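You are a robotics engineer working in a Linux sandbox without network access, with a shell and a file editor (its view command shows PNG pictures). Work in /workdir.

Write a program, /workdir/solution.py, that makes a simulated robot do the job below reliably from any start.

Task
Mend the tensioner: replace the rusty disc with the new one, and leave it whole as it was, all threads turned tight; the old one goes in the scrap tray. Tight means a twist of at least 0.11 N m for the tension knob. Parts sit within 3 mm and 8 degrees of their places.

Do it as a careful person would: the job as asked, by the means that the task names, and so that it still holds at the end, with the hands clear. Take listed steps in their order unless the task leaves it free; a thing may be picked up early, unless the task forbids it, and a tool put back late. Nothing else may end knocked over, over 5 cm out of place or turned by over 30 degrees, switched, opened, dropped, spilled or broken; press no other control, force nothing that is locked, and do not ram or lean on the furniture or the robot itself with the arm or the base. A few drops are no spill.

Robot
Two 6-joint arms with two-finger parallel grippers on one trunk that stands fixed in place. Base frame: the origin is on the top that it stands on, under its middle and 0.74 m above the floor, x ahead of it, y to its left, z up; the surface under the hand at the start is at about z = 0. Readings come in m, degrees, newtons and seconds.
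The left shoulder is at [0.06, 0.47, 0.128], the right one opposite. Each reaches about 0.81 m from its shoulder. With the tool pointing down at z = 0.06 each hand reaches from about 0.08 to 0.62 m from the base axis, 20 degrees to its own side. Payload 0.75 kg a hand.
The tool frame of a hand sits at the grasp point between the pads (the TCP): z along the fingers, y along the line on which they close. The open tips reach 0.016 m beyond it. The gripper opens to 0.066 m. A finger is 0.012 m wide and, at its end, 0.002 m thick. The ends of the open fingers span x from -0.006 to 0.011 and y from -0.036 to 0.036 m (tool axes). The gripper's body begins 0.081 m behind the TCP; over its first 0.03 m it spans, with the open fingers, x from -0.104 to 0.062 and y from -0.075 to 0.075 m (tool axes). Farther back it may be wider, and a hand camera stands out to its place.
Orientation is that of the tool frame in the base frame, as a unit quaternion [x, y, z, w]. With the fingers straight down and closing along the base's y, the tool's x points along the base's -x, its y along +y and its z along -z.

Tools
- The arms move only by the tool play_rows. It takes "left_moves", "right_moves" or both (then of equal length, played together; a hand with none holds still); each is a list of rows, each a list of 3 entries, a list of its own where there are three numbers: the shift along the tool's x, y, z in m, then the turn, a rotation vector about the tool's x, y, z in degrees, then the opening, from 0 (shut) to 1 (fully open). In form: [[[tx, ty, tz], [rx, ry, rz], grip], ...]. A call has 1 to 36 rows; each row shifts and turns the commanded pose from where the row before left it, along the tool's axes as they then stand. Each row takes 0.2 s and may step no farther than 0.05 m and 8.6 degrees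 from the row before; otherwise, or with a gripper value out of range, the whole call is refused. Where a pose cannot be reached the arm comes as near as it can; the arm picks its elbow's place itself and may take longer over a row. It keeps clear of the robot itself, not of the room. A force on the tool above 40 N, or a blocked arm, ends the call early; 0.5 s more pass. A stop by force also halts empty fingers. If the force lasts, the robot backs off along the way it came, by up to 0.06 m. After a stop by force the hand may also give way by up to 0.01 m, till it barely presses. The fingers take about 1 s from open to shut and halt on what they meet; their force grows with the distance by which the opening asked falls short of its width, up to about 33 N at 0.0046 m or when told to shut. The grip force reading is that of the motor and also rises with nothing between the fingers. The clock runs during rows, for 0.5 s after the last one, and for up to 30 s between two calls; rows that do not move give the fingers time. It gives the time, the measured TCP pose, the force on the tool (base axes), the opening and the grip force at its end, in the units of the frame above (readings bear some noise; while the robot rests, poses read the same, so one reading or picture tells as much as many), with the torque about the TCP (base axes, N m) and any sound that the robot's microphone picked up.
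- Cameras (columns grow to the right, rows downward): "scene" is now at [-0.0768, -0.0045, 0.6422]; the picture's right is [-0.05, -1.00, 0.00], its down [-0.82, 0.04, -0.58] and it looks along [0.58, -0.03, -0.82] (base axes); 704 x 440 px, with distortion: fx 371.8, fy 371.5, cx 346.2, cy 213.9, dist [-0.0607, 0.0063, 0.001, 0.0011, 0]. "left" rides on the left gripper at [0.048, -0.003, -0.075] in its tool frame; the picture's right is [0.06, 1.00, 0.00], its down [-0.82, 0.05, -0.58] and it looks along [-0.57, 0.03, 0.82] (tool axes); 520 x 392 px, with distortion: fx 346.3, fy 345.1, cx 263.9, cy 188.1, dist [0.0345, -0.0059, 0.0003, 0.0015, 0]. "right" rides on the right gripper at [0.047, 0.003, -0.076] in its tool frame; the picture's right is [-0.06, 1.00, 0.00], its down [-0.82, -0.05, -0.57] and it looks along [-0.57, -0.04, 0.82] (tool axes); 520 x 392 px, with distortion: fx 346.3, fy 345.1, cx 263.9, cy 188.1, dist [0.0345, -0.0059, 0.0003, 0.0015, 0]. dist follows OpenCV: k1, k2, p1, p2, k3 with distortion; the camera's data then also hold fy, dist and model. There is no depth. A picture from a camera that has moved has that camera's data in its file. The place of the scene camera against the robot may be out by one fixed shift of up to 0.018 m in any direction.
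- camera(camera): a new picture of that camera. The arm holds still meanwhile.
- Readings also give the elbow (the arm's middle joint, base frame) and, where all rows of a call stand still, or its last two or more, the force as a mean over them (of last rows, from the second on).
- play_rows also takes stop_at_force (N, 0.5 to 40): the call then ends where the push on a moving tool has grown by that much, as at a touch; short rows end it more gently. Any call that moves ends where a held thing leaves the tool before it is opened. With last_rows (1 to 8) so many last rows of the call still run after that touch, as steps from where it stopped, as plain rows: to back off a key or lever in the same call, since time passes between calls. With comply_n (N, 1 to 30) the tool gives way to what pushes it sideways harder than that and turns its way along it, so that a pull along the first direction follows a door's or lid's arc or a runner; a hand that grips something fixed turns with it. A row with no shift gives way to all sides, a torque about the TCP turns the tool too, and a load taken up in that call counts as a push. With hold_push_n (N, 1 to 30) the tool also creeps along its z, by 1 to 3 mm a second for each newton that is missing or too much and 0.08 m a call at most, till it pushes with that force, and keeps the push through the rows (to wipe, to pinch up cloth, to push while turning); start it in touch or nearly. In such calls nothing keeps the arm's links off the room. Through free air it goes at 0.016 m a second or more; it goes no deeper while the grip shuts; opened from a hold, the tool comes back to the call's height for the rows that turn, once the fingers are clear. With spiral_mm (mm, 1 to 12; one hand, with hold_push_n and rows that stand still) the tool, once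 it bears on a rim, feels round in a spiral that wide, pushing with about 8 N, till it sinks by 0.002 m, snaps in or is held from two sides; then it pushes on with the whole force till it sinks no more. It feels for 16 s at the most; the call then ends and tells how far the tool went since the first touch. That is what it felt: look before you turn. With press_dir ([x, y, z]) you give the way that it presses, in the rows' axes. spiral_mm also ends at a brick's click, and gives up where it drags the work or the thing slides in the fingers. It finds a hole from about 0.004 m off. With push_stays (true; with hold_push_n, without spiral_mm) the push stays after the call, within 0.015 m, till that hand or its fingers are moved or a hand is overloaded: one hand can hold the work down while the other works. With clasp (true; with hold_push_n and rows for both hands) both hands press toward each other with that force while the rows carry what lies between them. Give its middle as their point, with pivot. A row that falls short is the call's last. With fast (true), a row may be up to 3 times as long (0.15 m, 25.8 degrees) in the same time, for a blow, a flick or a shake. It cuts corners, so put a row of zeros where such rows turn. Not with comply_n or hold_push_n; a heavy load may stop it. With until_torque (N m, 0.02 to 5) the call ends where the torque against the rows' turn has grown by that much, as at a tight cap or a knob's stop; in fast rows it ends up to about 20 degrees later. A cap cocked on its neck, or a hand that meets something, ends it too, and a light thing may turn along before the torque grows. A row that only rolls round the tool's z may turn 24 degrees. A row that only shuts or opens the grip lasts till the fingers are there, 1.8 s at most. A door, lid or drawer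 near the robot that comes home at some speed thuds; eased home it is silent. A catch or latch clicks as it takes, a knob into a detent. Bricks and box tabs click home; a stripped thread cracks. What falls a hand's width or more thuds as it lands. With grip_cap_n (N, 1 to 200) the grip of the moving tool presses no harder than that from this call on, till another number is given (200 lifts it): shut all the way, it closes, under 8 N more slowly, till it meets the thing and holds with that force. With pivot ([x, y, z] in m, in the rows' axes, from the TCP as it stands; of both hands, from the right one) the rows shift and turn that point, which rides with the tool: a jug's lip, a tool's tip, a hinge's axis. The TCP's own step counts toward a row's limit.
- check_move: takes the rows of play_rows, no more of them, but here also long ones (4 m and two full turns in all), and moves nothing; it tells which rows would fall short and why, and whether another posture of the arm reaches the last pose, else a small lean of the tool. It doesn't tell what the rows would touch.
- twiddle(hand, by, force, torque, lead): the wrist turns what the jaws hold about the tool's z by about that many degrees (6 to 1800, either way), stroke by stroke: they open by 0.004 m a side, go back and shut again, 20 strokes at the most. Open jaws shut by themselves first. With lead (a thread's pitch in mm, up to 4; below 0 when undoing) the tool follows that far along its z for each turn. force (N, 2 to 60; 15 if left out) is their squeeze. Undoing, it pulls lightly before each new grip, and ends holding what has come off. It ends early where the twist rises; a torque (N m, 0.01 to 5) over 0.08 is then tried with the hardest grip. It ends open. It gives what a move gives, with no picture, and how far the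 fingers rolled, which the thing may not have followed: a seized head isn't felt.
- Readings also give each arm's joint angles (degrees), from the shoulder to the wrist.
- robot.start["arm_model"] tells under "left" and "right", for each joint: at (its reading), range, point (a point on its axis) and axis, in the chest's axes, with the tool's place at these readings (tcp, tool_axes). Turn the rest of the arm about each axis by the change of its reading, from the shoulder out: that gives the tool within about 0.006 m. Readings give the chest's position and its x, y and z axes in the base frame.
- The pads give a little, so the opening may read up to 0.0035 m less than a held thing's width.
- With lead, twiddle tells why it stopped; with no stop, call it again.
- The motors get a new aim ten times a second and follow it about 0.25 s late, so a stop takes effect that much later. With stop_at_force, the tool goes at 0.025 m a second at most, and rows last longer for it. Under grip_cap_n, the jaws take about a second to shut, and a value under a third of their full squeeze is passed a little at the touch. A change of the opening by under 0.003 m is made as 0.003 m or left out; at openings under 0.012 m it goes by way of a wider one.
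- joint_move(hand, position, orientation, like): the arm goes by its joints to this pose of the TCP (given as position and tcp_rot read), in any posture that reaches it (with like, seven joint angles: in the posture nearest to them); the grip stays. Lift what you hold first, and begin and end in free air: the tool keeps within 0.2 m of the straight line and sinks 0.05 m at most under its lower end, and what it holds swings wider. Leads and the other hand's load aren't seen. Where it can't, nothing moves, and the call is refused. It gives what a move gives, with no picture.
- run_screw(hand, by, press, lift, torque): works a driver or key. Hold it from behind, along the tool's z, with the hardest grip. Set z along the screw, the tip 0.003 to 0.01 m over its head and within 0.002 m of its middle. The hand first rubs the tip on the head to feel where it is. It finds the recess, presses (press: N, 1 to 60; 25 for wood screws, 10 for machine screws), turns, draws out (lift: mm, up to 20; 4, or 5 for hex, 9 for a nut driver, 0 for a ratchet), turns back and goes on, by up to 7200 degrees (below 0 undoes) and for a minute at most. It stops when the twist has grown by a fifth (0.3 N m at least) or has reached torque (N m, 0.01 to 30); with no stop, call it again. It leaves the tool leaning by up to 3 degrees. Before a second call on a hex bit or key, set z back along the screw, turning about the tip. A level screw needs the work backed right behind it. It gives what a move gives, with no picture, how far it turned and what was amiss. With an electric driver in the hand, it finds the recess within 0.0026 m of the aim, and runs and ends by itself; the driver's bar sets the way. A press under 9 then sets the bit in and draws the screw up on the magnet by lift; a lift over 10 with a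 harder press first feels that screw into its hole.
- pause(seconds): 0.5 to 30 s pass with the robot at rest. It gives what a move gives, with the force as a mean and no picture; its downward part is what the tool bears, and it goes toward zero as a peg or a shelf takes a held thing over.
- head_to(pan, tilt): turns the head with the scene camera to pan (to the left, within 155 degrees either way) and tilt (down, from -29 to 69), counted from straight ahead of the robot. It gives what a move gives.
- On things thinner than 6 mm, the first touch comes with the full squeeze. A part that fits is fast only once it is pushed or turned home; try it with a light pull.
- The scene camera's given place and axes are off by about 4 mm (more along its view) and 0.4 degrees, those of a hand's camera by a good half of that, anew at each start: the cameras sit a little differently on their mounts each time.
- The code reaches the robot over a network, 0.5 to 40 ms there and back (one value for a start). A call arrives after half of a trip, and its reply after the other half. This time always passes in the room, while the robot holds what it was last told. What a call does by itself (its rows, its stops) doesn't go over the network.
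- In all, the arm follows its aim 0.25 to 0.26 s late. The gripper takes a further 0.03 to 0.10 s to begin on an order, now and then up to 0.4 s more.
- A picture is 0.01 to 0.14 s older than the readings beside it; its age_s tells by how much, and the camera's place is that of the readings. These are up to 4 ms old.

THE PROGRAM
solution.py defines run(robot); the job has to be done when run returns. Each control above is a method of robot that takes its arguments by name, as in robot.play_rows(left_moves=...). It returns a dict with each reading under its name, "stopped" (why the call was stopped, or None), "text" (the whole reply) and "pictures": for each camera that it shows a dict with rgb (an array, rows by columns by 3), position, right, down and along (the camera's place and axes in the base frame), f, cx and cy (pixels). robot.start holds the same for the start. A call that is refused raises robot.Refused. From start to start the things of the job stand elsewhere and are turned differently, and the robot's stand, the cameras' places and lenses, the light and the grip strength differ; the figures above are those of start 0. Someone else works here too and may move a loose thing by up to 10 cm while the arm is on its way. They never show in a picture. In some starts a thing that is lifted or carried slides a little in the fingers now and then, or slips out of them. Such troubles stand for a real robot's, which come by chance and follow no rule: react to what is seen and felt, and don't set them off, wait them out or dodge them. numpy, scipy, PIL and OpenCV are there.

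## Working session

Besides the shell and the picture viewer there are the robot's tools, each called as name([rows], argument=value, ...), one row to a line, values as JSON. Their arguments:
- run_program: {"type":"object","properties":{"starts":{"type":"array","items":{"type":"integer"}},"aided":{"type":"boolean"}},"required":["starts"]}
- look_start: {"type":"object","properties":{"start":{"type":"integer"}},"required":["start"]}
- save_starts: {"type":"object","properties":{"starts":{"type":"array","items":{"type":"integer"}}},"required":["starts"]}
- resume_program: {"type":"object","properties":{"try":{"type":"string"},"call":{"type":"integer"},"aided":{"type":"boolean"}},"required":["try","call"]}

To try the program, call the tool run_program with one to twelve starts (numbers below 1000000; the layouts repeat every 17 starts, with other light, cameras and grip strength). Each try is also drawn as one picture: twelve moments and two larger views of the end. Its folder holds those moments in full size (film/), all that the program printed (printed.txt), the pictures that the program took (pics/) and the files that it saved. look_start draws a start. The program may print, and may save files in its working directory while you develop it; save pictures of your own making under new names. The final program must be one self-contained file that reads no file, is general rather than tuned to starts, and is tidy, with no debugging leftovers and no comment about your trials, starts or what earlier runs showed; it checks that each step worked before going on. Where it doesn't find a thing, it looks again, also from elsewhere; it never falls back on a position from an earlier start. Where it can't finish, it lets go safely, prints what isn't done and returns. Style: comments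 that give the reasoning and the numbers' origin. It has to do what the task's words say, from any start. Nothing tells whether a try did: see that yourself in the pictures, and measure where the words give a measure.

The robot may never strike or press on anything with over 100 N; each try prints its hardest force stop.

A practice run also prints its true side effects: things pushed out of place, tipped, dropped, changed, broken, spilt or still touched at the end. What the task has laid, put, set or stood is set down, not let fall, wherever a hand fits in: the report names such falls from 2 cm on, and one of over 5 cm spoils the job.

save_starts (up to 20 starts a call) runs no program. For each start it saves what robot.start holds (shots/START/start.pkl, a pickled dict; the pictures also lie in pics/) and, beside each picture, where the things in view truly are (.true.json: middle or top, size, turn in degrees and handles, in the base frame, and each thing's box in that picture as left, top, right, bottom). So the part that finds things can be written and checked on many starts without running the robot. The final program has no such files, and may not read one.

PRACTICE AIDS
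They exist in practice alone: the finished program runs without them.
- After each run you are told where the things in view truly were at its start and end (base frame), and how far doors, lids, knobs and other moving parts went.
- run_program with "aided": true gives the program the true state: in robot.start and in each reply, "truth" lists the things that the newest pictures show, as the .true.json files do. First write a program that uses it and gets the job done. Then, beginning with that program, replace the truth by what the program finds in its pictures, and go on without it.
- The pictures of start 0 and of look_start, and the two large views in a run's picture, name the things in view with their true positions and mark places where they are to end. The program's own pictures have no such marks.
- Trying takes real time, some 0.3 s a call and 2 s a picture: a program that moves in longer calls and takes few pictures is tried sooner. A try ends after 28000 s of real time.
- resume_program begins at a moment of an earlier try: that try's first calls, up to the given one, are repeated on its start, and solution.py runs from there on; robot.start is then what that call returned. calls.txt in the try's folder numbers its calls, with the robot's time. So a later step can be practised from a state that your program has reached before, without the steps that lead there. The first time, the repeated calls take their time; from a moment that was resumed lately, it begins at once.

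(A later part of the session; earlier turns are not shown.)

```bash
cd /workdir && cat src/a_head.py src/b_see.py
```

```text
"""Mend the yarn tensioner: swap its rusty disc for the new one."""
import itertools

import cv2
import numpy as np
from scipy.spatial.transform import Rotation

MM = 0.001
DEG = np.pi / 180
UP = np.array([0.0, 0.0, 1.0])
inv = np.linalg.inv

# ---------------------------------------------------------------------------
# Sizes of the kit, measured in calibrated pictures. A part's frame has its
# origin in the middle of its underside; the deck's y runs along the posts.
# ---------------------------------------------------------------------------
MAT_TOP = 9 * MM
DECK_HALF = np.array([40, 125, 15]) * MM
DECK_EDGE = 4 * MM                                # radius of its rounded edges
POST_Y = np.array([90, 30, -30, -90]) * MM
KNOB_COLOURS = ("orange", "purple", "teal", "brown")   # in the order of POST_Y
POST_TOP = 84 * MM                                # heights over the deck's foot
DISC_SEAT, CUP_SEAT, KNOB_SEAT = 46 * MM, 48 * MM, 73 * MM
STAND_TOP = 19 * MM                               # where the spare disc lies

# Round parts as rings of (radius, height).
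KNOB = np.array([(12.45, 0), (13.25, 12.8), (10.5, 16.7)]) * MM
DISC = np.array([(10.25, 0), (15, 3.2)]) * MM
CUP = np.array([(10, 0), (10, 11)]) * MM

# Colours after white balance: ranges of hue (degrees), saturation and value.
COLOURS = {
    "mat": ((115, 170), (0.17, 1), (0.07, 9)),
    "white": ((0, 360), (0, 0.2), (0.27, 9)),
    "orange": ((15, 40), (0.55, 1), (0.2, 9)),
    "purple": ((250, 300), (0.25, 1), (0.15, 9)),
    "teal": ((168, 205), (0.3, 1), (0.13, 9)),
    "brown": ((8, 40), (0.35, 1), (0.13, 9)),
    "rust": ((5, 32), (0.45, 1), (0.1, 9)),
    "red": ((345, 372), (0.45, 1), (0.12, 9)),
}


def unit(v):
    return v / np.linalg.norm(v, axis=-1, keepdims=True)


def turn(x=0.0, y=0.0, z=0.0):
    """Rotation matrix of a rotation vector in radians."""
    return Rotation.from_rotvec([x, y, z]).as_matrix()


def rotvec(matrix):
    return Rotation.from_matrix(matrix[:3, :3]).as_rotvec()


def pose(at=(0, 0, 0), axes=np.eye(3)):
    frame = np.eye(4)
    frame[:3, :3], frame[:3, 3] = axes, at
    return frame


def apply(frame, points):
    return np.asarray(points) @ frame[:3, :3].T + frame[:3, 3]


def raised(frame, height):
    return pose(frame[:3, 3] + height * UP, frame[:3, :3])


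def heading(frame):
    """Turn of a frame about the vertical, read from its y axis."""
    return np.arctan2(-frame[0, 1], frame[1, 1])


def tilt(frame):
    return np.arccos(np.clip(frame[2, 2], -1, 1))


TIP = 15.35 * MM        # the fingertips' distance beyond the TCP
# ---------------------------------------------------------------------------
# Seeing: outlines of known shapes are fitted to colour edges.
# ---------------------------------------------------------------------------
def is_colour(rgb, names):
    """Which RGB values have one of the named colours; 'not x' negates."""
    flat = np.ascontiguousarray(rgb.reshape(-1, 1, 3) / 255, np.float32)
    hue, sat, val = np.moveaxis(cv2.cvtColor(flat, cv2.COLOR_RGB2HSV).reshape(rgb.shape), -1, 0)
    hit = np.zeros(hue.shape, bool)
    for name in names.replace("not ", "").split():
        if name == "black":
            hit |= (val < 0.27) & (sat * val < 0.05)
            continue
        (h0, h1), (s0, s1), (v0, v1) = COLOURS[name]
        hit |= ((hue - h0) % 360 <= h1 - h0) & (sat >= s0) & (sat <= s1) & (val >= v0) & (val <= v1)
    return ~hit if names.startswith("not ") else hit


def white_balance(rgb):
    """Channel gains that make the bright, nearly grey pixels grey."""
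    rgb = rgb.reshape(-1, 3).astype(np.float32)
    top = rgb.max(1)
    grey = rgb[(top >= np.percentile(top, 75)) & (top < 250) & (top - rgb.min(1) < 0.3 * top)]
    white = np.median(grey, 0) if len(grey) > 200 else np.ones(3, np.float32)
    return white.mean() / white


class Picture:
    """A picture with its lens and the camera's pose (right, down, along)."""

    def __init__(self, data, frame, gains):
        self.rgb = data["rgb"].astype(np.float32) * gains
        self.frame = frame
        self.lens = np.array([[data["f"], 0, data["cx"]], [0, data["fy"], data["cy"]], [0, 0, 1]])
        self.dist = np.array(data["dist"], float)
        self.hidden = np.zeros(self.rgb.shape[:2], np.uint8)

    @property
    def eye(self):
        return self.frame[:3, 3]

    def project(self, points):
        local = apply(inv(self.frame), points)
        # Clipped, because the lens polynomial folds back far outside the view.
        x, y = np.moveaxis(np.clip(local[..., :2] / np.maximum(local[..., 2:], 1e-3), -1.6, 1.6), -1, 0)
        k1, k2, p1, p2, k3 = self.dist
        r2 = x * x + y * y
        scale = 1 + r2 * (k1 + r2 * (k2 + r2 * k3))
        bent = np.stack([x * scale + 2 * p1 * x * y + p2 * (r2 + 2 * x * x),
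                         y * scale + 2 * p2 * x * y + p1 * (r2 + 2 * y * y)], -1)
        return bent * np.diag(self.lens)[:2] + self.lens[:2, 2]

    def on_plane(self, pixel, height):
        flat = cv2.undistortPoints(np.array([[pixel]], float), self.lens, self.dist).ravel()
        ray = self.frame[:3, :3] @ np.append(flat, 1)
        return self.eye + ray * (height - self.eye[2]) / ray[2]

    def sample(self, pixels, image=None):
        pixels = pixels.astype(np.float32)
        return cv2.remap(self.rgb if image is None else image, pixels[..., 0], pixels[..., 1], cv2.INTER_LINEAR)

    def shows(self, pixels):
        """Which pixels lie inside the picture and are not behind the hand."""
        rows, cols = self.hidden.shape
        u, v = np.moveaxis(np.rint(pixels).astype(int), -1, 0)
        inside = (u > 2) & (u < cols - 3) & (v > 2) & (v < rows - 3)
        return inside & (self.hidden[np.clip(v, 0, rows - 1), np.clip(u, 0, cols - 1)] == 0)

    def cover(self, points, image=None, margin=2):
        """Paint the convex outline of some points into a mask (default: hidden)."""
        image = self.hidden if image is None else image
        hull = cv2.convexHull(np.rint(self.project(points)).astype(np.int32))
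        cv2.fillConvexPoly(image, hull, 1)
        cv2.polylines(image, [hull], True, 1, 2 * margin + 1)
        return image

    def blobs(self, colour, height, radius):
        """Middles, on a level plane, of the patches about as big as a ball of that radius."""
        mask = (is_colour(self.rgb, colour) & (self.hidden == 0)).astype(np.uint8)
        mask = cv2.morphologyEx(mask, cv2.MORPH_OPEN, np.ones((3, 3), np.uint8))
        _, _, stats, middles = cv2.connectedComponentsWithStats(mask)
        found = []
        for area, pixel in zip(stats[1:, cv2.CC_STAT_AREA], middles[1:]):
            point = self.on_plane(pixel, height)
            depth = (point - self.eye) @ self.frame[:3, 2]
            share = area / (np.pi * (radius * self.lens[0, 0] / depth) ** 2)
            if depth > 0 and 0.3 < share < 2.5:
                found.append((abs(np.log(share)), point))
        return [point for _, point in sorted(found, key=lambda item: item[0])[:4]]

    def edges(self, pixels, normals, inside, outside, reach):
        """Offsets along the normals to the edge between two colours, and which were found."""
        steps = np.arange(-reach - 4, reach + 4.01, 0.5)
        line = pixels[:, None] + normals[:, None] * steps[:, None]
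        sideways = (normals[:, ::-1] * [1, -1])[:, None]
        profile = sum(self.sample(line + k * sideways) for k in (-1, 0, 1)) / 3
        mid = np.arange(8, len(steps) - 8)
        before, after = (sum(profile[:, mid + side * k] for k in (3, 4, 5)) / 3 for side in (-1, 1))
        score = np.linalg.norm(profile[:, mid + 1] - profile[:, mid - 1], axis=-1)
        score *= is_colour(before, inside) * is_colour(after, outside) * self.shows(line[:, mid])
        score *= np.exp(-0.5 * (steps[mid] / reach) ** 2)
        best, row = score.argmax(1), np.arange(len(pixels))
        jump = (after - before)[row, best]
        found = (score[row, best] > 3) & (np.linalg.norm(jump, axis=1) > 12)
        # The middle of the colour's slope gives the edge to a fraction of a pixel.
        around = np.arange(-3, 4)
        near = mid[best][:, None] + around
        slope = profile[row[:, None], near + 1] - profile[row[:, None], near - 1]
        weight = np.maximum((slope * jump[:, None]).sum(-1), 0) ** 2
        return steps[mid[best]] + 0.5 * (weight * around).sum(1) / (weight.sum(1) + 1e-6), found


def ring_points(rings, count=16):
    angle = np.linspace(0, 2 * np.pi, count, endpoint=False)
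    return np.array([(r * np.cos(a), r * np.sin(a), z) for r, z in rings for a in angle])


def round_outline(rings, eye, count=48):
    """Silhouette points and normals of a convex round body, seen from eye."""
    radii, heights = rings.T
    sight = unit(heights.mean() * UP - eye)
    across = unit(np.cross(sight, [0.3, 1, 0]))
    angle = np.linspace(0, 2 * np.pi, count, endpoint=False)[:, None]
    normals = np.cos(angle) * across + np.sin(angle) * np.cross(sight, across)
    for _ in range(4):
        flat = np.linalg.norm(normals[:, :2], axis=1, keepdims=True) + 1e-9
        ring = (normals[:, 2:] * heights + flat * radii).argmax(1)
        points = np.c_[normals[:, :2] / flat * radii[ring, None], heights[ring]]
        ray = unit(points - eye)
        normals = unit(normals - ray * (normals * ray).sum(1, keepdims=True))
    return points, normals


def box_outline(eye):
    """Silhouette of the deck's rounded box, without its foot, which lies in shadow."""
    core, middle = DECK_HALF - DECK_EDGE, DECK_HALF[2] * UP
    points, normals = [], []
    for axis, count in enumerate((24, 72, 6)):
        others = [(axis + 1) % 3, (axis + 2) % 3]
        for signs in itertools.product((-1, 1), repeat=2):
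            spine = np.zeros((count, 3))
            spine[:, axis] = np.linspace(-1, 1, count + 2)[1:-1]
            spine[:, others] = signs
            spine = spine * core + middle
            sight = spine[0] - eye
            sight[axis] = 0
            sine = DECK_EDGE / np.linalg.norm(sight)
            normal = np.cross(unit(sight), np.eye(3)[axis])
            normal = normal * np.sign(normal[others] @ signs) * np.sqrt(1 - sine ** 2) - unit(sight) * sine
            if (normal[others] * signs > 0).all():
                edge = spine + DECK_EDGE * normal
                edge = edge[edge[:, 2] > 7 * MM]
                points.append(edge)
                normals.append(np.tile(normal, (len(edge), 1)))
    return np.concatenate(points), np.concatenate(normals)


def deck_shape(without=None):
    """The deck as a shape: a function from the eye to (points, normals, inside, outside)."""
    def shape(eye):
        yield *box_outline(eye), "white", "mat red"
        for post, colour in enumerate(KNOB_COLOURS):
            if post != without:
                seat = np.array([0, POST_Y[post], KNOB_SEAT])
                points, normals = round_outline(KNOB, eye - seat)
                yield points + seat, normals, colour, "mat white"
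    return shape


def round_shape(rings, inside, outside):
    return lambda eye: [(*round_outline(rings, eye), inside, outside)]


def deck_hull():
    box = np.array(list(itertools.product((-1, 1), (-1, 1), (0, 2)))) * DECK_HALF
    stack = ring_points([(16 * MM, 2 * DECK_HALF[2]), (16 * MM, KNOB_SEAT + KNOB[-1, 1])])
    return [box] + [stack + [0, y, 0] for y in POST_Y]


def fit(picture, shape, guess, slack, reach):
    """Move a shape from its guessed pose onto the picture's edges.

    slack says how far the guess may be out: x, y, z (m) and three turns (rad),
    in the shape's axes. reach is the first search distance in pixels. Returns
    the pose, the number of outline points that lie on an edge, and their share
    of those in view.
    """
    frame, moved = guess, np.zeros(6)
    stiffness = 1 / np.maximum(slack, 1e-7) ** 2
    reaches = [reach * 0.7 ** k for k in range(9) if reach * 0.7 ** k > 2] + [2, 2]
    for reach in reaches:
        rows, misses, in_view = [np.zeros((0, 6))], [np.zeros(0)], 0
        for points, normals, inside, outside in shape(apply(inv(frame), picture.eye)):
            pixels = picture.project(apply(frame, points))
            seen = picture.shows(pixels)
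            if not seen.any():
                continue
            points, normals, pixels = points[seen], normals[seen], pixels[seen]
            across = unit((normals @ frame[:3, :3].T @ picture.frame[:3, :3])[:, :2])
            scale = ((picture.project(apply(frame, points + 1e-5 * normals)) - pixels) * across).sum(1) / 1e-5
            miss, found = picture.edges(pixels, across, inside, outside, reach)
            rows.append((np.c_[normals, np.cross(points, normals)] * scale[:, None])[found])
            misses.append(miss[found])
            in_view += len(points)
        rows, misses = np.concatenate(rows), np.concatenate(misses)
        step = np.zeros(6)
        for _ in range(3):                        # reweighted, so that stray edges drop out
            weighted = rows.T / (1 + ((misses - rows @ step) / (reach / 3)) ** 2)
            step = np.linalg.solve(weighted @ rows + np.diag(stiffness), weighted @ misses - stiffness * moved)
        moved += step
        frame = frame @ pose(step[:3], turn(*step[3:]))
    good = int((np.abs(misses - rows @ step) < 1).sum())
    return frame, good, good / max(in_view, 1)


def search_deck(picture, without=None):
    """The deck's pose from any two of its knobs, or None."""
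    height = MAT_TOP + KNOB_SEAT + 10 * MM
    seen = [(post, point) for post, colour in enumerate(KNOB_COLOURS) if post != without
            for point in picture.blobs(colour, height, KNOB[1, 0])]
    guesses = []
    for (i, a), (j, b) in itertools.combinations(seen, 2):
        if i != j and abs(np.linalg.norm(a - b) / (POST_Y[i] - POST_Y[j]) - 1) < 0.2:
            along = unit(a - b)
            middle = (a + b - along * (POST_Y[i] + POST_Y[j])) / 2
            agree = {k for k, c in seen if np.linalg.norm(c - middle - along * POST_Y[k]) < 15 * MM}
            guess = pose([*middle[:2], MAT_TOP], turn(z=np.arctan2(-along[0], along[1])))
            guesses.append((len(agree), j - i, guess))
    # It may lie tilted by some degrees, with an end on something else.
    slack = np.r_[[8 * MM] * 3, [5 * DEG] * 3]
    reach = 10 * MM * picture.lens[0, 0] / (picture.eye[2] - height)
    fits = [fit(picture, deck_shape(without), guess, slack, reach)
            for _, _, guess in sorted(guesses, key=lambda item: item[:2], reverse=True)[:4]]
    fits = [found for found in fits if found[1] > 70 and found[2] > 0.3]
    return max(fits, key=lambda found: found[1])[0] if fits else None


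def finger_lines(width):
    """Straight edges of the fingers that the hand camera sees, in the tool frame.

    Each is (start, direction, length, outward side); fitted to hand pictures
    at several openings.
    """
    for side in (-1, 1):
        y = side * (width / 2 - 0.1 * MM)
        front, back = np.array([8.28 * MM, y, TIP]), np.array([-1.65 * MM, y, TIP])
        yield front, np.array([-1.0, 0, 0]), 10 * MM, [0, -side, 1]
        yield front + [0, side * 1.85 * MM, 0], np.array([0.2, side * 0.4416, -1]), 30 * MM, [1, 0, 1]
        yield back, np.array([-0.362, side * 0.102, -1]), 45 * MM, [0, -side, 0]


def finger_shape(width):
    def shape(eye):
        for start, direction, length, outward in finger_lines(width):
            points = start + direction * length * np.linspace(0.12, 0.88, 16)[:, None]
            normal = unit(np.cross(direction, start - eye))
            yield points, np.tile(normal * np.sign(normal @ outward), (16, 1)), "black", "not black"
    return shape


def hide_fingers(picture, tool, width):
    lines = list(finger_lines(width))
    for side, (_, upper, lower) in zip((-1, 1), (lines[:3], lines[3:])):
        corners = [upper[0], lower[0], upper[0] + upper[1] * 45 * MM, lower[0] + lower[1] * 85 * MM]
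        picture.cover(apply(tool, corners), margin=3)
        # Behind the tips the fingers widen and fill the picture's lower corners.
        base = [upper[0] + upper[1] * 30 * MM, lower[0] + lower[1] * 85 * MM]
        picture.cover(apply(tool, base + [corner + [0, side * 0.08, 0] for corner in base]), margin=3)


def rust_shares(picture, deck):
    """For each post, how much of its upper disc's face is rusty, on the side toward the camera."""
    shares = []
    for y in POST_Y:
        face = apply(deck, ring_points([(12 * MM, 2.5 * MM), (13.5 * MM, 3.2 * MM)], 32) + [0, y, DISC_SEAT])
        middle = face.mean(0)
        face = face[unit(face - middle)[:, :2] @ unit((picture.eye - middle)[:2]) > 0.3]
        pixels = picture.project(face)
        shares.append(np.mean(is_colour(picture.sample(pixels[None])[0], "rust") & picture.shows(pixels)))
    return np.array(shares)
```

```bash
cd /workdir && cat src/b_table.py src/c_arm.py
```

```text
# ---------------------------------------------------------------------------
# Maps of the table, on a grid that spans what the arms can reach.
# ---------------------------------------------------------------------------
CELL = 2 * MM
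GRID = np.stack(np.meshgrid(np.arange(0.05, 0.56, CELL), np.arange(-0.5, 0.42, CELL), 0, indexing="ij"), -1)[:, :, 0]


def look_up(chart, points):
    index = np.rint((points[..., :2] - GRID[0, 0, :2]) / CELL).astype(int)
    return chart[tuple(np.moveaxis(np.clip(index, 0, np.array(chart.shape) - 1), -1, 0))]


def from_above(picture, colour, height):
    """Where a level plane shows a colour, and where it is in view at all."""
    pixels = picture.project(GRID + height * UP)
    seen = picture.shows(pixels)
    return is_colour(picture.sample(pixels), colour) & seen, seen


def depth_inside(mask):
    return cv2.distanceTransform(mask.astype(np.uint8), cv2.DIST_L2, 5) * CELL


def largest_patch(mask):
    """The convex outline of the largest patch, filled."""
    patch = np.zeros(mask.shape, np.uint8)
    contours, _ = cv2.findContours(mask.astype(np.uint8), cv2.RETR_EXTERNAL, cv2.CHAIN_APPROX_SIMPLE)
    if contours:
        cv2.fillConvexPoly(patch, cv2.convexHull(max(contours, key=cv2.contourArea)), 1)
    return patch > 0


def hide_deck(picture, deck):
    for hull in deck_hull():
        picture.cover(apply(deck, hull), margin=1)


def round_spots(picture, colour, radius, height, area):
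    """Places in an area where a round patch of that colour and size stands alone, best first."""
    hit, seen = from_above(picture, colour, height)
    span = int(1.8 * radius / CELL)
    away = np.hypot(*np.mgrid[-span:span + 1, -span:span + 1]) * CELL / radius
    shares = []
    for kernel in (away < 0.85, (away > 1.3) & (away < 1.8)):
        kernel = np.float32(kernel / kernel.sum())
        in_view = cv2.filter2D(np.float32(seen), -1, kernel)
        shares.append(np.where(in_view > 0.35, cv2.filter2D(np.float32(hit), -1, kernel) / (in_view + 1e-6), np.nan))
    score = np.nan_to_num(shares[0] - shares[1]) * area
    spots = []
    while score.max() > 0.45 and len(spots) < 3:
        spots.append(GRID.reshape(-1, 3)[score.argmax()] + height * UP)
        dbg("      spot", spots[-1], score.max())  # DBG
        score[np.linalg.norm(GRID[..., :2] - spots[-1][:2], axis=-1) < 2 * radius] = 0
    return spots


def hand_points(width):
    """Points on the fingers, the camera and the underside of the gripper's body (tool frame)."""
    fingers = [(x, side * y, TIP - back)
               for back in np.arange(0, 0.097, 0.008) for side in (-1, 1)
               for x in (8.3 * MM + 0.2 * back, 3.3 * MM, -1.7 * MM - 0.362 * back)
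               for y in (width / 2, width / 2 + 2 * MM + 0.44 * back)]
    camera = itertools.product((0.03, 0.047, 0.065), (-0.018, 0, 0.018), (-0.066,))
    body = itertools.product(np.linspace(-0.104, 0.062, 12), np.linspace(-0.075, 0.075, 11), (-0.081,))
    return np.array([*fingers, *camera, *body])


def deck_distance(deck, points):
    """How far points are from the deck and the stacks on its posts."""
    local = apply(inv(deck), points)
    box = np.linalg.norm(np.maximum(np.abs(local - DECK_HALF[2] * UP) - DECK_HALF, 0), axis=-1)
    beside = np.hypot(local[..., 0], np.abs(local[..., 1:2] - POST_Y).min(-1)) - DISC[1, 0]
    above = local[..., 2] - KNOB_SEAT - KNOB[-1, 1]
    return np.minimum(box, np.hypot(np.maximum(beside, 0), np.maximum(above, 0)))


# ---------------------------------------------------------------------------
# Moving: the joints are soft and have friction, so each trails its command by
# an angle that depends on the way it turns. That lag is learnt on the way and
# added to the commands.
# ---------------------------------------------------------------------------
FULL_OPENING = 66 * MM
DOWNWARD = np.diag([-1.0, 1.0, -1.0])    # tool axes in an upright thing's frame
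DRIVEN = [0, 1, 3, 4, 5, 6]              # the six real joints among the seven listed


class Trouble(Exception):
    """A step did not work out, and could not be put right."""


class Arm:
    def __init__(self, robot, side):
        self.robot, self.side = robot, side
        model, chest = robot.start["arm_model"][side], np.array(robot.start["chest position"])
        self.zero = np.radians(model["at"])[DRIVEN]
        self.limits = np.radians(model["range"])[DRIVEN]
        self.points = np.array(model["point"])[DRIVEN] + chest
        self.axes = unit(np.array(model["axis"])[DRIVEN])
        self.home = pose(model["tcp"] + chest, Rotation.from_matrix(np.transpose(model["tool_axes"])).as_matrix())
        # The true hand is turned about its TCP and shifted against the readings.
        self.skew, self.shift = np.eye(3), np.zeros(3)
        # Per joint: the middle and half width of its dead band (typical values
        # to begin with), and their covariance.
        self.lag = np.array([[0, -0.5, 0, 0, 0, 0], [0.18, 1.05, 0.38, 0.17, 0.22, 0.25]]).T * DEG
        self.doubt = np.tile(np.diag([0.25 * DEG, 0.07 * DEG]) ** 2, (6, 1, 1))
        self.note(robot.start)
        self.aim, self.opening = self.read, 1.0

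    def note(self, reply):
        self.reply = reply
        value = lambda name: reply[f"{self.side}_{name}"]
        self.read = pose(value("position"), Rotation.from_quat(value("tcp_rot")).as_matrix())
        self.joints = self.solve(self.read, np.radians(value("joint angles"))[DRIVEN])
        self.width = value("grip_width")
        self.force, self.torque = np.array(value("contact_force")), np.array(value("ft_torque"))

    @property
    def tool(self):
        """Where the hand truly is."""
        return pose(self.read[:3, 3] + self.shift, self.skew @ self.read[:3, :3])

    def as_read(self, frame):
        return pose(frame[:3, 3] - self.shift, self.skew.T @ frame[:3, :3])

    def forward(self, joints):
        """The tool's pose and the Jacobian at some joint angles."""
        frame, lines = np.eye(4), []
        for point, axis, angle in zip(self.points, self.axes, joints - self.zero):
            lines.append((apply(frame, point), frame[:3, :3] @ axis))
            axes = cv2.Rodrigues(axis * angle)[0]
            frame = frame @ pose(point - axes @ point, axes)
        frame = frame @ self.home
        origins, axes = np.moveaxis(lines, 1, 0)
        return frame, np.c_[np.cross(axes, frame[:3, 3] - origins), axes].T

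    def solve(self, frame, joints):
        for _ in range(25):
            now, jacobian = self.forward(joints)
            miss = np.r_[frame[:3, 3] - now[:3, 3], rotvec(frame[:3, :3] @ now[:3, :3].T)]
            if np.abs(miss).max() < 1e-5:
                break
            step = np.linalg.solve(jacobian.T @ jacobian + 1e-6 * np.eye(6), jacobian.T @ miss)
            joints = joints + np.clip(step, -0.3, 0.3)
        return joints

    def play(self, rows, **options):
        """Play rows; False if they were cut short, with the command estimated anew."""
        for first in range(0, len(rows), 36):
            self.note(self.robot.play_rows(**{f"{self.side}_moves": rows[first:first + 36]}, **options))
            if self.reply["stopped"] or "out of reach" in self.reply["text"]:
                self.aim = self.forward(self.joints + self.lag[:, 0])[0]
                self.doubt[:, 0, 0] += (0.5 * DEG) ** 2
                return False
        return True

    def rows_to(self, joints):
        """Rows that take the command to these joint angles."""
        goal = self.forward(joints)[0]
        shift, spin = apply(inv(self.aim), goal[:3, 3]), rotvec(inv(self.aim) @ goal)
        count = int(max(np.linalg.norm(shift) / 0.049, np.linalg.norm(spin) / (8.5 * DEG))) + 1
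        self.aim = goal
        return [[(turn(*(-spin * k / count)) @ shift / count).tolist(), (spin / count / DEG).tolist(), self.opening]
                for k in range(count)]

    def move(self, *goals, pace=35 * MM, free=True, rest=True, **options):
        """Go straight from goal to goal, by pace a row at most.

        free: nothing is touched, so what is missing at the end is lag to learn.
        rest: end in the middle of the dead band, where the joints do not creep.
        """
        rows, joints, here = [], self.joints, self.read
        for goal in map(self.as_read, goals):
            shift, spin = goal[:3, 3] - here[:3, 3], rotvec(inv(here) @ goal)
            count = int(1.5 * max(np.linalg.norm(shift) / pace, np.linalg.norm(spin) / (7.5 * DEG))) + 2
            for part in np.linspace(0, 1, count + 1)[1:]:
                part = part * part * (3 - 2 * part)            # ease in and out
                ahead = self.solve(pose(here[:3, 3] + part * shift, here[:3, :3] @ turn(*(part * spin))), joints)
                way = np.clip((ahead - joints) / (0.02 * DEG), -1, 1)
                joints = ahead
                rows += self.rows_to(joints + self.lag[:, 0] + way * self.lag[:, 1])
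            here = goal
        rows += self.rows_to(joints + self.lag[:, 0] + way * self.lag[:, 1])
        if rest:
            rows += self.rows_to(joints + self.lag[:, 0])
        travel = np.linalg.norm(here[:3, 3] - self.read[:3, 3])
        done = self.play(rows, **options)
        self.doubt += np.diag([0.02 * DEG + travel * 0.8 * DEG, 0.005 * DEG + travel * 0.3 * DEG]) ** 2
        if done and free:
            for k in np.flatnonzero(np.abs(way) > 0.9):        # a Kalman step for each joint that ran
                seen = np.array([1, way[k]])
                gain = self.doubt[k] @ seen / (seen @ self.doubt[k] @ seen + (0.14 * DEG) ** 2)
                self.lag[k] += gain * (joints[k] - self.joints[k])
                self.doubt[k] -= np.outer(gain, seen @ self.doubt[k])
        return done

    def miss(self, goal):
        return goal[:3, 3] - self.tool[:3, 3]

    def settle(self, goal, within=1 * MM, tries=4):
        """Go to a pose in free air and correct until the readings agree."""
        for _ in range(tries):
            if np.linalg.norm(self.miss(goal)) < within:
                break
            self.move(goal)
            dbg("     settle", self.miss(goal) / MM)  # DBG

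    def lean(self, offset=np.zeros(3)):
        """Rows that aim at an offset from where the arm is, inside the dead band.

        A blocked arm then pushes with about 0.7 N a millimetre; a free one only creeps.
        """
        joints = self.solve(pose(offset) @ self.read, self.joints)
        return self.rows_to(joints + self.lag[:, 0])

    def still(self, count=1):
        return [[[0, 0, 0], [0, 0, 0], self.opening]] * count

    def rolling(self, angle, pace=23.5 * DEG):
        """Rows that turn about the tool's own axis; positive is clockwise seen from above."""
        count = int(abs(angle) / pace) + 1
        self.aim = self.aim @ pose(axes=turn(z=angle))
        return [[[0, 0, 0], [0, 0, angle / count / DEG], self.opening]] * count

    def opening_to(self, width):
        """A row that lasts until the fingers are there."""
        self.opening = min(width / FULL_OPENING, 1.0)
        return self.still()
```

```bash
cd /workdir && cat src/d_job.py src/z_run.py dev/tail.py dev/lib.py
```

```text
# ---------------------------------------------------------------------------
# The job
# ---------------------------------------------------------------------------
# The right hand's camera on its mount, in the tool frame, as the task gives it.
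MOUNT = pose((47 * MM, 2.8 * MM, -76.5 * MM), Rotation.from_matrix(
    [[-0.0601, -0.8164, -0.5744], [0.9982, -0.0492, -0.0346], [0, -0.5754, 0.8179]]).as_matrix())
PAD = 3.3 * MM           # the middle of the fingertips along the tool's x
ROLL_END = 168 * DEG     # the wrist rolls 175 degrees either way
TRAY_FLOOR, TRAY_RIM = 13 * MM, 29 * MM
GRIP = 15                # N


class Part:
    """A loose part: how it looks, where it sits on the post and how it is held."""

    def __init__(self, name, rings, colour, seat, tips, ahead=PAD):
        self.name, self.rings, self.colour, self.seat = name, rings, colour, seat
        self.tips = tips              # height of the fingertips over its underside
        self.ahead = ahead            # its axis along the tool's x
        self.radius = rings[:, 0].max()
        self.place = None             # its pose on the table; None while it is on the post

    def shape(self, outside=None):
        other = self.colour[4:] if self.colour.startswith("not ") else "not " + self.colour
        return round_shape(self.rings, self.colour, outside or other)

    def grasp(self, frame):
        return hand_at(frame, self.tips, self.ahead)


def given_frame(data):
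    axes = np.transpose([data["right"], data["down"], data["along"]])
    return pose(data["position"], Rotation.from_matrix(axes).as_matrix())


def hand_at(frame, tips, ahead=0.0):
    """The tool pose over an upright frame, fingertips at a height, its axis at tool x = ahead."""
    return frame @ pose((ahead, 0, tips + TIP), DOWNWARD)


class Job:
    def __init__(self, robot):
        self.robot = robot
        self.arm = Arm(robot, "right")
        self.gains = {name: white_balance(data["rgb"]) for name, data in robot.start["pictures"].items()}
        self.scene_shift = np.zeros(3)
        self.mount = MOUNT
        self.deck = self.post = self.mat = self.room = None
        self.held = self.in_hand = None
        self.knob = Part("knob", KNOB, None, KNOB_SEAT, 5 * MM, ahead=0)
        self.cup = Part("spring cup", CUP, "black", CUP_SEAT, 5.5 * MM)
        self.old = Part("rusty disc", DISC, "rust", DISC_SEAT, -0.3 * MM)
        self.new = Part("new disc", DISC, "not mat", DISC_SEAT, -0.5 * MM)

    # -- pictures ------------------------------------------------------------
    def scene(self, data=None):
        data = data or self.robot.camera(camera="scene")["pictures"]["scene"]
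        return Picture(data, pose(self.scene_shift) @ given_frame(data), self.gains["scene"])

    def look(self):
        data = self.robot.camera(camera="right")["pictures"]["right"]
        picture = Picture(data, self.arm.tool @ self.mount, self.gains["right"])
        hide_fingers(picture, self.arm.tool, self.arm.width)
        keep(self, data)  # DBG
        return picture

    def track_deck(self, picture):
        slack = np.r_[[3 * MM] * 3, 0.1 * DEG, 0.1 * DEG, 2 * DEG]
        deck, good, share = fit(picture, deck_shape(self.post), self.deck, slack, 12)
        dbg("  deck", (deck[:3, 3] - self.deck[:3, 3]) / MM, rotvec(inv(self.deck) @ deck) / DEG, good, round(share, 2))  # DBG
        self.deck = deck

    def on_post(self, height):
        """The deck's frame, moved to the post that is worked on and up it."""
        return self.deck @ pose((0, POST_Y[self.post], height))

    # -- getting ready -------------------------------------------------------
    def calibrate_mount(self):
        """The camera sits some millimetres off; the fingers in its picture tell where."""
        picture = Picture(self.robot.start["pictures"]["right"], MOUNT, self.gains["right"])
        slack = np.r_[[5 * MM] * 3, [0.2 * DEG] * 3]
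        tool, _, share = fit(picture, finger_shape(self.arm.width), pose(), slack, 20)
        self.mount = inv(tool) @ MOUNT

    def calibrate_hand(self, deck):
        """Find how the hand is turned against its readings, from views of the deck."""
        arm, skews, rust = self.arm, [], np.zeros(len(POST_Y))
        axes = deck[:3, :3] if tilt(deck) > 1.5 * DEG else turn(z=heading(deck))
        self.deck = deck
        for place in ((-30 * MM, 0, 190 * MM), (-15 * MM, 20 * MM, 145 * MM), (-20 * MM, -30 * MM, 140 * MM)):
            arm.move(hand_at(pose(apply(self.deck, place), turn(z=heading(deck))), 0))
            picture = self.look()
            seen = search_deck(picture)
            if seen is None:
                continue
            rust += rust_shares(picture, seen)
            skews.append(axes @ seen[:3, :3].T @ arm.skew)
            in_hand = inv(arm.tool) @ seen
            arm.skew = Rotation.from_matrix(skews).mean().as_matrix()
            # The deck's lowest corner is on the mat: that fixes the hand's height.
            self.deck = pose(apply(arm.tool, in_hand[:3, 3]), axes)
            sunk = MAT_TOP - apply(self.deck, deck_hull()[0])[:, 2].min()
            arm.shift[2] += sunk
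            self.deck = raised(self.deck, sunk)
            dbg("skew", rotvec(skews[-1]) / DEG, arm.shift, self.deck[:3, 3], rust)  # DBG
        self.scene_shift = self.deck[:3, 3] - deck[:3, 3]
        self.post = int(rust.argmax())
        self.knob.colour = KNOB_COLOURS[self.post]

    def survey(self):
        first = self.robot.start["pictures"]["scene"]
        deck = search_deck(self.scene(first))
        left = Arm(self.robot, "left")
        if left.read[1, 3] < 0.35:
            left.move(pose((0.35, 0.42, 0.3), left.read[:3, :3]), pace=48 * MM)
        self.calibrate_mount()
        self.calibrate_hand(deck)
        picture = self.scene(first)
        green, _ = from_above(picture, "mat", MAT_TOP)
        self.mat, self.room = largest_patch(green), depth_inside(green)
        hide_deck(picture, self.deck)
        spots = round_spots(picture, "not mat red", self.new.radius, STAND_TOP + 3 * MM, self.mat)
        self.new.place = pose([*spots[0][:2], STAND_TOP])

    # -- moving about --------------------------------------------------------
    def clearance(self, tool, width):
        """The hand's least distance from the deck, from loose parts and from what stands behind the mat."""
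        points = apply(tool, hand_points(width))
        gaps = [deck_distance(self.deck, points).min(), GRID[self.mat][:, 0].max() + 10 * MM - points[:, 0].max()]
        return min(gaps)

    def travel(self, goal):
        """Go over the top of the knobs, if the straight way is not free."""
        arm = self.arm
        safe = apply(self.deck, np.concatenate(deck_hull()))[:, 2].max() + TIP + 18 * MM
        over = [raised(end, safe - end[2, 3]) for end in (arm.tool, goal) if end[2, 3] < safe - 3 * MM]
        arm.move(*over, goal)

    def show(self, tag, goal=None):  # DBG
        a = self.arm  # DBG
        dbg(tag, a.reply["time"], "" if goal is None else a.miss(goal) / MM, "w", a.width, "F", a.force, "T", a.torque[2])  # DBG

    # -- gripping ------------------------------------------------------------
    def grip(self, part, frame, force=GRIP):
        arm = self.arm
        arm.play(arm.opening_to(0) * 2, grip_cap_n=force)
        self.held, self.in_hand = part, inv(arm.tool) @ frame
        self.in_hand[1, 3] = 0                 # the jaws centre it
        self.show("grip " + part.name, part.grasp(frame))  # DBG

    def let_go(self):
        arm = self.arm
        arm.play(arm.lean() + arm.opening_to(2 * self.held.radius + 9 * MM))
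        self.held = None

    def holding_at(self, frame):
        """The tool pose that brings the held part to a frame."""
        return frame @ pose(axes=DOWNWARD) @ pose(-self.in_hand[:3, 3])

    def measure_in_hand(self, picture):
        part, tool = self.held, self.arm.tool
        slack = np.r_[2 * MM, 0.3 * MM, 1 * MM, 0, 0, 0]
        frame, good, share = fit(picture, part.shape(), tool @ self.in_hand, slack, 10)
        dbg("  in hand", self.in_hand[:3, 3] / MM, (inv(tool) @ frame)[:3, 3] / MM, good, round(share, 2))  # DBG

    def take_off(self, part):
        """Lift a part off the post."""
        arm = self.arm
        arm.opening_to(2 * part.radius + 9 * MM)
        self.travel(hand_at(self.on_post(POST_TOP), 22 * MM, part.ahead))
        self.track_deck(self.look())
        seat = self.on_post(part.seat)
        arm.settle(part.grasp(seat))
        self.look()  # DBG
        self.grip(part, seat)
        self.lift_off()

    def lift_off(self):
        self.arm.move(self.holding_at(self.on_post(POST_TOP + 20 * MM)), pace=8 * MM, free=False)
        self.show("lifted")  # DBG
        self.measure_in_hand(self.look())

    def park(self, part):
        """Stand the held part on a free spot of the mat, as near the post as the hand allows."""
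        arm, room = self.arm, self.room.copy()
        for other in (self.knob, self.cup, self.new):
            if other.place is not None and other is not part:
                room = np.minimum(room, np.linalg.norm(GRID[..., :2] - other.place[:2, 3], axis=-1) - 25 * MM)
        room = np.minimum(room, deck_distance(self.deck, GRID + MAT_TOP * UP))
        spots = GRID[::4, ::4][((room > 35 * MM) & self.mat & (GRID[..., 0] > 0.17))[::4, ::4]] + MAT_TOP * UP
        cost = np.linalg.norm(spots - self.on_post(0)[:3, 3], axis=1) + 0.5 * np.linalg.norm(spots - arm.points[0], axis=1)
        for spot in spots[cost.argsort()]:
            place = pose(spot, turn(z=heading(self.deck)))
            if self.clearance(self.holding_at(place), 2 * part.radius + 12 * MM) > 12 * MM:
                break
        dbg("park at", spot)  # DBG
        self.travel(self.holding_at(raised(place, 12 * MM)))
        self.measure_in_hand(self.look())
        arm.move(self.holding_at(raised(place, -1.5 * MM)), pace=5 * MM, free=False)
        self.show("down", self.holding_at(place))  # DBG
        part.place = pose([*(arm.tool @ self.in_hand)[:2, 3], MAT_TOP], place[:3, :3])
        self.let_go()
        arm.move(raised(arm.tool, 35 * MM))
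        self.look()  # DBG

    def fetch(self, part):
        """Pick a part up from the table."""
        arm, width = self.arm, 2 * part.radius + 12 * MM
        yaws = heading(self.deck) + np.array([0, 30, -30, 60, -60, 90, -90, 120]) * DEG
        frames = [pose(part.place[:3, 3], turn(z=yaw)) for yaw in yaws]
        frame = max(frames, key=lambda frame: min(self.clearance(part.grasp(frame), width), 12 * MM))
        dbg("fetch", part.name, heading(frame) / DEG, self.clearance(part.grasp(frame), width))  # DBG
        arm.opening_to(width)
        for height, reach in ((70 * MM, 20), (30 * MM, 10)):
            (self.travel if height > 50 * MM else arm.move)(raised(part.grasp(frame), height))
            slack = np.r_[5 * MM, 5 * MM, 1 * MM, 0, 0, 0]
            found, good, share = fit(self.look(), part.shape(), frame, slack, reach)
            dbg("  seen", (found - frame)[:3, 3] / MM, good, round(share, 2))  # DBG
            frame = found
        arm.settle(part.grasp(frame))
        self.look()  # DBG
        self.grip(part, frame)
        arm.move(raised(arm.tool, 30 * MM), pace=8 * MM, free=False)
        self.measure_in_hand(self.look())
        part.place = None

    def thread_on(self, depth):
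        """Bring the held part's hole over the post and down it by some depth."""
        arm = self.arm
        self.travel(self.holding_at(self.on_post(POST_TOP + 18 * MM)))
        picture = self.look()
        self.track_deck(picture)
        self.measure_in_hand(picture)
        arm.settle(self.holding_at(self.on_post(POST_TOP + 4 * MM)), 0.8 * MM)
        self.track_deck(self.look())  # DBG
        goal = self.holding_at(self.on_post(POST_TOP - depth))
        arm.move(goal, pace=3 * MM, free=False, rest=False)
        self.show("probe", goal)  # DBG
        self.look()  # DBG
        if arm.miss(goal)[2] < -depth / 2:
            arm.play(arm.still(4), hold_push_n=4, spiral_mm=4)
            dbg(arm.reply["text"][:400])  # DBG
            self.show("spiral", goal)  # DBG
            arm.aim = arm.forward(arm.joints + arm.lag[:, 0])[0]
            arm.doubt[:, 0, 0] += (0.5 * DEG) ** 2
            self.look()  # DBG

    def put_on(self, part):
        self.thread_on(6 * MM)
        goal = self.holding_at(self.on_post(part.seat))
        self.arm.move(goal, pace=6 * MM, free=False)
        self.show("seated", goal)  # DBG
        self.let_go()
        self.arm.move(hand_at(self.on_post(POST_TOP), 22 * MM), pace=15 * MM)
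        self.look()  # DBG

    # -- the tray ------------------------------------------------------------
    def plan_scrap(self):
        """A tool pose that lays the held disc into the tray; it leans outward for reach."""
        arm = self.arm
        red, _ = from_above(self.scene(), "red", (TRAY_FLOOR + TRAY_RIM) / 2)
        inside = depth_inside(largest_patch(red))
        spots = GRID[::3, ::3][inside[::3, ::3] > max(inside.max() - 14 * MM, 22 * MM)]
        points = hand_points(2 * self.old.radius + 9 * MM)
        outward = np.arctan2(*(spots.mean(0) - arm.points[0])[1::-1])
        plans = []
        for lean, way, yaw in itertools.product(np.arange(0, 46, 5) * DEG, np.array([-50, -25, 0, 25, 50]) * DEG, np.arange(-75, 211, 15) * DEG):
            axes = turn(lean * np.sin(outward + way), -lean * np.cos(outward + way)) @ turn(z=yaw)
            height = TRAY_FLOOR + 7 * MM + self.old.radius * np.sin(lean)
            tool = self.holding_at(pose(height * UP, axes))
            wrist = spots + apply(tool, apply(inv(arm.home), arm.points[4]))
            near = spots[np.linalg.norm(wrist - arm.points[1], axis=1) < 0.6]
            if not len(near):
                continue
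            hand = apply(tool, points) + near[:, None]
            rim = np.hypot(np.maximum(look_up(inside, hand) - 4 * MM, 0), np.maximum(hand[..., 2] - TRAY_RIM, 0))
            gap = np.minimum(deck_distance(self.deck, hand), rim).min(1)
            worth = np.minimum(gap, 14 * MM) + 0.2 * look_up(inside, near) - lean * 0.05 * MM / DEG - abs(yaw - 60 * DEG) * 0.01 * MM / DEG
            plans.append((worth.max(), gap[worth.argmax()], lean, way, yaw, pose(near[worth.argmax()]) @ tool))
        best = max(plans, key=lambda plan: plan[0])
        dbg("scrap", best[1] / MM, np.array(best[2:5]) / DEG, best[-1][:3, 3], inside.max(), look_up(inside, (best[-1] @ self.in_hand)[:3, 3]))  # DBG
        return best[-1]

    def scrap(self):
        arm, goal = self.arm, self.plan_scrap()
        safe = apply(self.deck, np.concatenate(deck_hull()))[:, 2].max() + TIP + 25 * MM
        back = arm.tool
        high = raised(goal, safe - goal[2, 3])
        arm.move(raised(back, safe - back[2, 3]), high, raised(goal, 30 * MM))
        self.show("over tray", raised(goal, 30 * MM))  # DBG
        self.look()  # DBG
        arm.move(goal, pace=8 * MM, free=False)
        self.show("in tray", goal)  # DBG
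        self.let_go()
        arm.move(high)
        self.look()  # DBG
        arm.move(raised(back, safe - back[2, 3]))

    # -- the knob ------------------------------------------------------------
    def is_fast(self):
        """A light pull tells whether the held knob is on its thread."""
        arm = self.arm
        before = arm.tool[2, 3]
        arm.play(arm.lean(8 * MM * self.deck[:3, 2]) + arm.still(2))
        dbg("  pull", arm.force, (arm.tool[2, 3] - before) / MM)  # DBG
        if arm.force[2] < -4:
            return True
        arm.move(arm.tool @ pose(-3.5 * MM * UP), free=False, rest=False)
        dbg("  pull2", arm.force, (arm.tool[2, 3] - before) / MM)  # DBG
        return arm.force[2] < -5

    def regrip(self, height, roll, force=GRIP):
        """Centre the open jaws on the knob, roll the wrist to one end and shut them."""
        arm = self.arm
        knob = self.on_post(height)
        spin = roll - arm.joints[5]
        arm.play(arm.rolling(spin))
        goal = pose(self.knob.grasp(knob)[:3, 3], self.aligned())
        arm.settle(goal, 1.2 * MM, 3)
        self.grip(self.knob, knob, force)

    def aligned(self):
        """The hand's axes as they are, but with its z exactly down the post."""
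        axes = self.arm.tool[:3, :3]
        return turn(*np.cross(axes[:, 2], -self.deck[:3, 2])) @ axes

    def check_deck(self, height):
        """Face the deck again and see where it is now."""
        arm = self.arm
        facing = arm.solve(arm.as_read(hand_at(self.on_post(height), 0)), arm.joints * [1, 1, 1, 1, 1, 0])
        arm.play(arm.rolling(facing[5] - arm.joints[5]))
        picture = self.look()
        self.track_deck(picture)
        knob, good, share = fit(picture, self.knob.shape(), self.on_post(height), np.r_[0.3 * MM, 0.3 * MM, 2 * MM, 0, 0, 0], 8)
        dbg("  knob", height / MM, (inv(self.on_post(0)) @ knob)[:3, 3] / MM, good)  # DBG

    def unscrew(self):
        arm, height = self.arm, KNOB_SEAT
        arm.opening_to(2 * self.knob.radius + 9 * MM)
        self.travel(hand_at(self.on_post(POST_TOP), 22 * MM))
        self.track_deck(self.look())
        arm.move(self.knob.grasp(self.on_post(height)))
        for stroke in range(12):
            self.regrip(height, ROLL_END)
            arm.play(arm.lean(3 * MM * self.deck[:3, 2]) + arm.rolling(-2 * ROLL_END))
            height += 0.93 * MM
            self.show("stroke", self.knob.grasp(self.on_post(height)))  # DBG
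            if not self.is_fast():
                break
            self.let_go()
            if stroke % 2 == 0:
                self.check_deck(height)
        arm.move(arm.tool @ pose(-20 * MM * UP), pace=8 * MM, free=False)
        arm.play(arm.rolling(60 * DEG - arm.joints[5]))
        self.in_hand = pose(self.in_hand[:3, 3], DOWNWARD)
        self.measure_in_hand(self.look())

    def screw_on(self):
        arm, height = self.arm, KNOB_SEAT + 6 * MM
        self.thread_on(4.5 * MM)
        arm.play(arm.lean(-3 * MM * self.deck[:3, 2]) + arm.rolling(-ROLL_END - arm.joints[5]))
        self.show("back", self.knob.grasp(self.on_post(height)))  # DBG
        for stroke in range(9):
            arm.play(arm.lean(-4 * MM * self.deck[:3, 2]))
            tight = not arm.play(arm.rolling(2 * ROLL_END, 23.5 * DEG if stroke < 5 else 10 * DEG), until_torque=0.12)
            height -= 0.93 * MM
            self.show("stroke", self.knob.grasp(self.on_post(height)))  # DBG
            dbg(arm.joints[5] / DEG, arm.reply["stopped"])  # DBG
            if tight:
                break
            if stroke == 0:
                self.is_fast()
            self.let_go()
            if stroke % 2 == 0:
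                self.check_deck(height)
            self.regrip(height, -ROLL_END, 10)
        self.let_go()
        self.check_deck(KNOB_SEAT)
        arm.move(raised(arm.tool, 0.12))

    def steps(self):
        return [
            self.survey,
            self.unscrew,
            lambda: self.park(self.knob),
            lambda: self.take_off(self.cup),
            lambda: self.park(self.cup),
            lambda: self.take_off(self.old),
            self.scrap,
            lambda: self.fetch(self.new),
            lambda: self.put_on(self.new),
            lambda: self.fetch(self.cup),
            lambda: self.put_on(self.cup),
            lambda: self.fetch(self.knob),
            self.screw_on,
        ]


def run(robot):
    job = start_job(robot)
    for number, step in enumerate(job.steps()):
        if skip(job, number): continue  # DBG
        step()
import pickle, time as _time
np.set_printoptions(precision=3, suppress=True, linewidth=200)
LOG=[]
_F=open('dbg.txt','w')
def dbg(*a): print(len(LOG)-1,*a,file=_F,flush=True)
class Rec:
    def __init__(s, robot): s.r=robot; s.start=robot.start; s.Refused=robot.Refused; LOG.append(('start',{},robot.start))
    def __getattr__(s, name):
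        f=getattr(s.r,name)
        def g(**k):
            r=f(**k); LOG.append((name,k,r))
            if r.get('stopped') or 'out of reach' in r['text']: dbg('!!',name,r['stopped'],[l for l in r['text'].split('\n') if 'reach' in l or 'sound' in l.lower()])
            return r
        return g
_run=run
def run(robot):
    t=_time.time()
    try: _run(Rec(robot))
    finally:
        pickle.dump(LOG,open('log.pkl','wb')); print('calls',len(LOG),'real',round(_time.time()-t))
import copy, zlib, base64
KEPT={}
def state(job):
    r,job.robot,job.arm.robot=job.robot,None,None; rep,job.arm.reply=job.arm.reply,{'time':0}
    d={k:({'__part':v.__dict__} if isinstance(v,Part) else v) for k,v in job.__dict__.items() if k not in('arm','held')}
    d['__held']=[k for k,v in job.__dict__.items() if v is job.held and k!='held' and v is not None]; d['__arm']=job.arm.__dict__
    s=pickle.dumps(d); job.robot=job.arm.robot=r; job.arm.reply=rep; return s
def restore(s,robot):
    d=pickle.loads(s); job=Job.__new__(Job); job.arm=Arm.__new__(Arm); job.arm.__dict__.update(d.pop('__arm')); h=d.pop('__held')
    for k,v in d.items():
        if isinstance(v,dict) and '__part' in v: p=Part.__new__(Part); p.__dict__.update(v['__part']); v=p
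        setattr(job,k,v)
    job.held=getattr(job,h[0]) if h else None; job.robot=job.arm.robot=robot; return job
def keep(job,data):
    KEPT[len(LOG)-1]=dict(tool=job.arm.tool,mount=job.mount,gains=job.gains['right'],width=job.arm.width,deck=job.deck,post=job.post,held=job.held and job.held.name,in_hand=copy.copy(job.in_hand))
    LOG[-1][2]['kept']=KEPT[len(LOG)-1]
RESUME=None
def start_job(robot):
    return restore(zlib.decompress(base64.b64decode(RESUME[1])),robot) if RESUME else Job(robot)
def skip(job,number):
    if RESUME and number<RESUME[0]: return True
    dbg('=== step',number,job.arm.reply['time']); open(f'state{number}.z','wb').write(zlib.compress(state(job))); return False
import sys, glob, pickle, json, time
sys.path.insert(0,'/workdir/dev')
from ld import *
for f in sorted(glob.glob('/workdir/src/[a-y]_*.py')): exec(compile(open(f).read(),f,'exec'),globals())
def given(p):
    M=np.array([p['right'],p['down'],p['along']]).T; U,_,Vt=np.linalg.svd(M); return pose(p['position'],U@Vt)
def shot(n):
    st=pickle.load(open(f'/workdir/shots/{n}/start.pkl','rb'))
    tr=json.load(open(glob.glob(f'/workdir/shots/{n}/pics/*scene*.true.json')[0]))['things']
    return st,tr
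SHOTS=sorted(int(d.split('/')[-1]) for d in glob.glob('/workdir/shots/*'))
def overlay(pic,items=(),sc=2,box=None):
    im=(255*np.clip(pic.rgb/255.,0,1)**0.7).astype('u1'); im[pic.hidden>0]=(im[pic.hidden>0]*0.7+[0,0,50]).astype('u1')
    im=cv2.resize(im,None,fx=sc,fy=sc,interpolation=cv2.INTER_CUBIC)
    for shape,T in items:
        for P,N,a,b in shape(apply(inv(T),pic.eye)):
            for uv in pic.project(apply(T,P)): cv2.circle(im,tuple(int(v) for v in (uv+.5)*sc),1,(255,255,0),-1)
    if box is not None: im=im[box[1]*sc:box[3]*sc,box[0]*sc:box[2]*sc]
    return im
def dbg(*a): print(*a)
def plot(x,y,c=None,size=(300,300),title=''):
    im=np.full((size[1],size[0],3),255,'u1'); x=np.asarray(x,float);y=np.asarray(y,float)
    lo=np.array([x.min(),y.min()]);hi=np.array([x.max(),y.max()])+1e-9
    f=lambda a,b:(int(10+(a-lo[0])/(hi[0]-lo[0])*(size[0]-20)),int(size[1]-10-(b-lo[1])/(hi[1]-lo[1])*(size[1]-40)))
    cv2.line(im,f(lo[0],0),f(hi[0],0),(200,200,200));cv2.line(im,f(0,lo[1]),f(0,hi[1]),(200,200,200))
    for i,(a,b) in enumerate(zip(x,y)): cv2.circle(im,f(a,b),2,[(0,0,255),(255,0,0),(0,150,0),(0,0,0)][int(c[i])%4 if c is not None else 0],-1)
    cv2.putText(im,f'{title} x {lo[0]:.2f}..{hi[0]:.2f} y {lo[1]:.2f}..{hi[1]:.2f}',(20,14),0,0.4,(0,0,0),1); return im
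def keep(*a): pass
def pics(run):
    L=load(run); out={}
    for i,(n,k,r) in enumerate(L):
        if 'kept' in r:
            K=r['kept']; pic=Picture(r['pictures']['right'],K['tool']@K['mount'],K['gains']); hide_fingers(pic,K['tool'],K['width']); pic.K=K; pic.raw=r['pictures']['right']['rgb']; pic.truth=r.get('truth'); out[i]=pic
    return out
```

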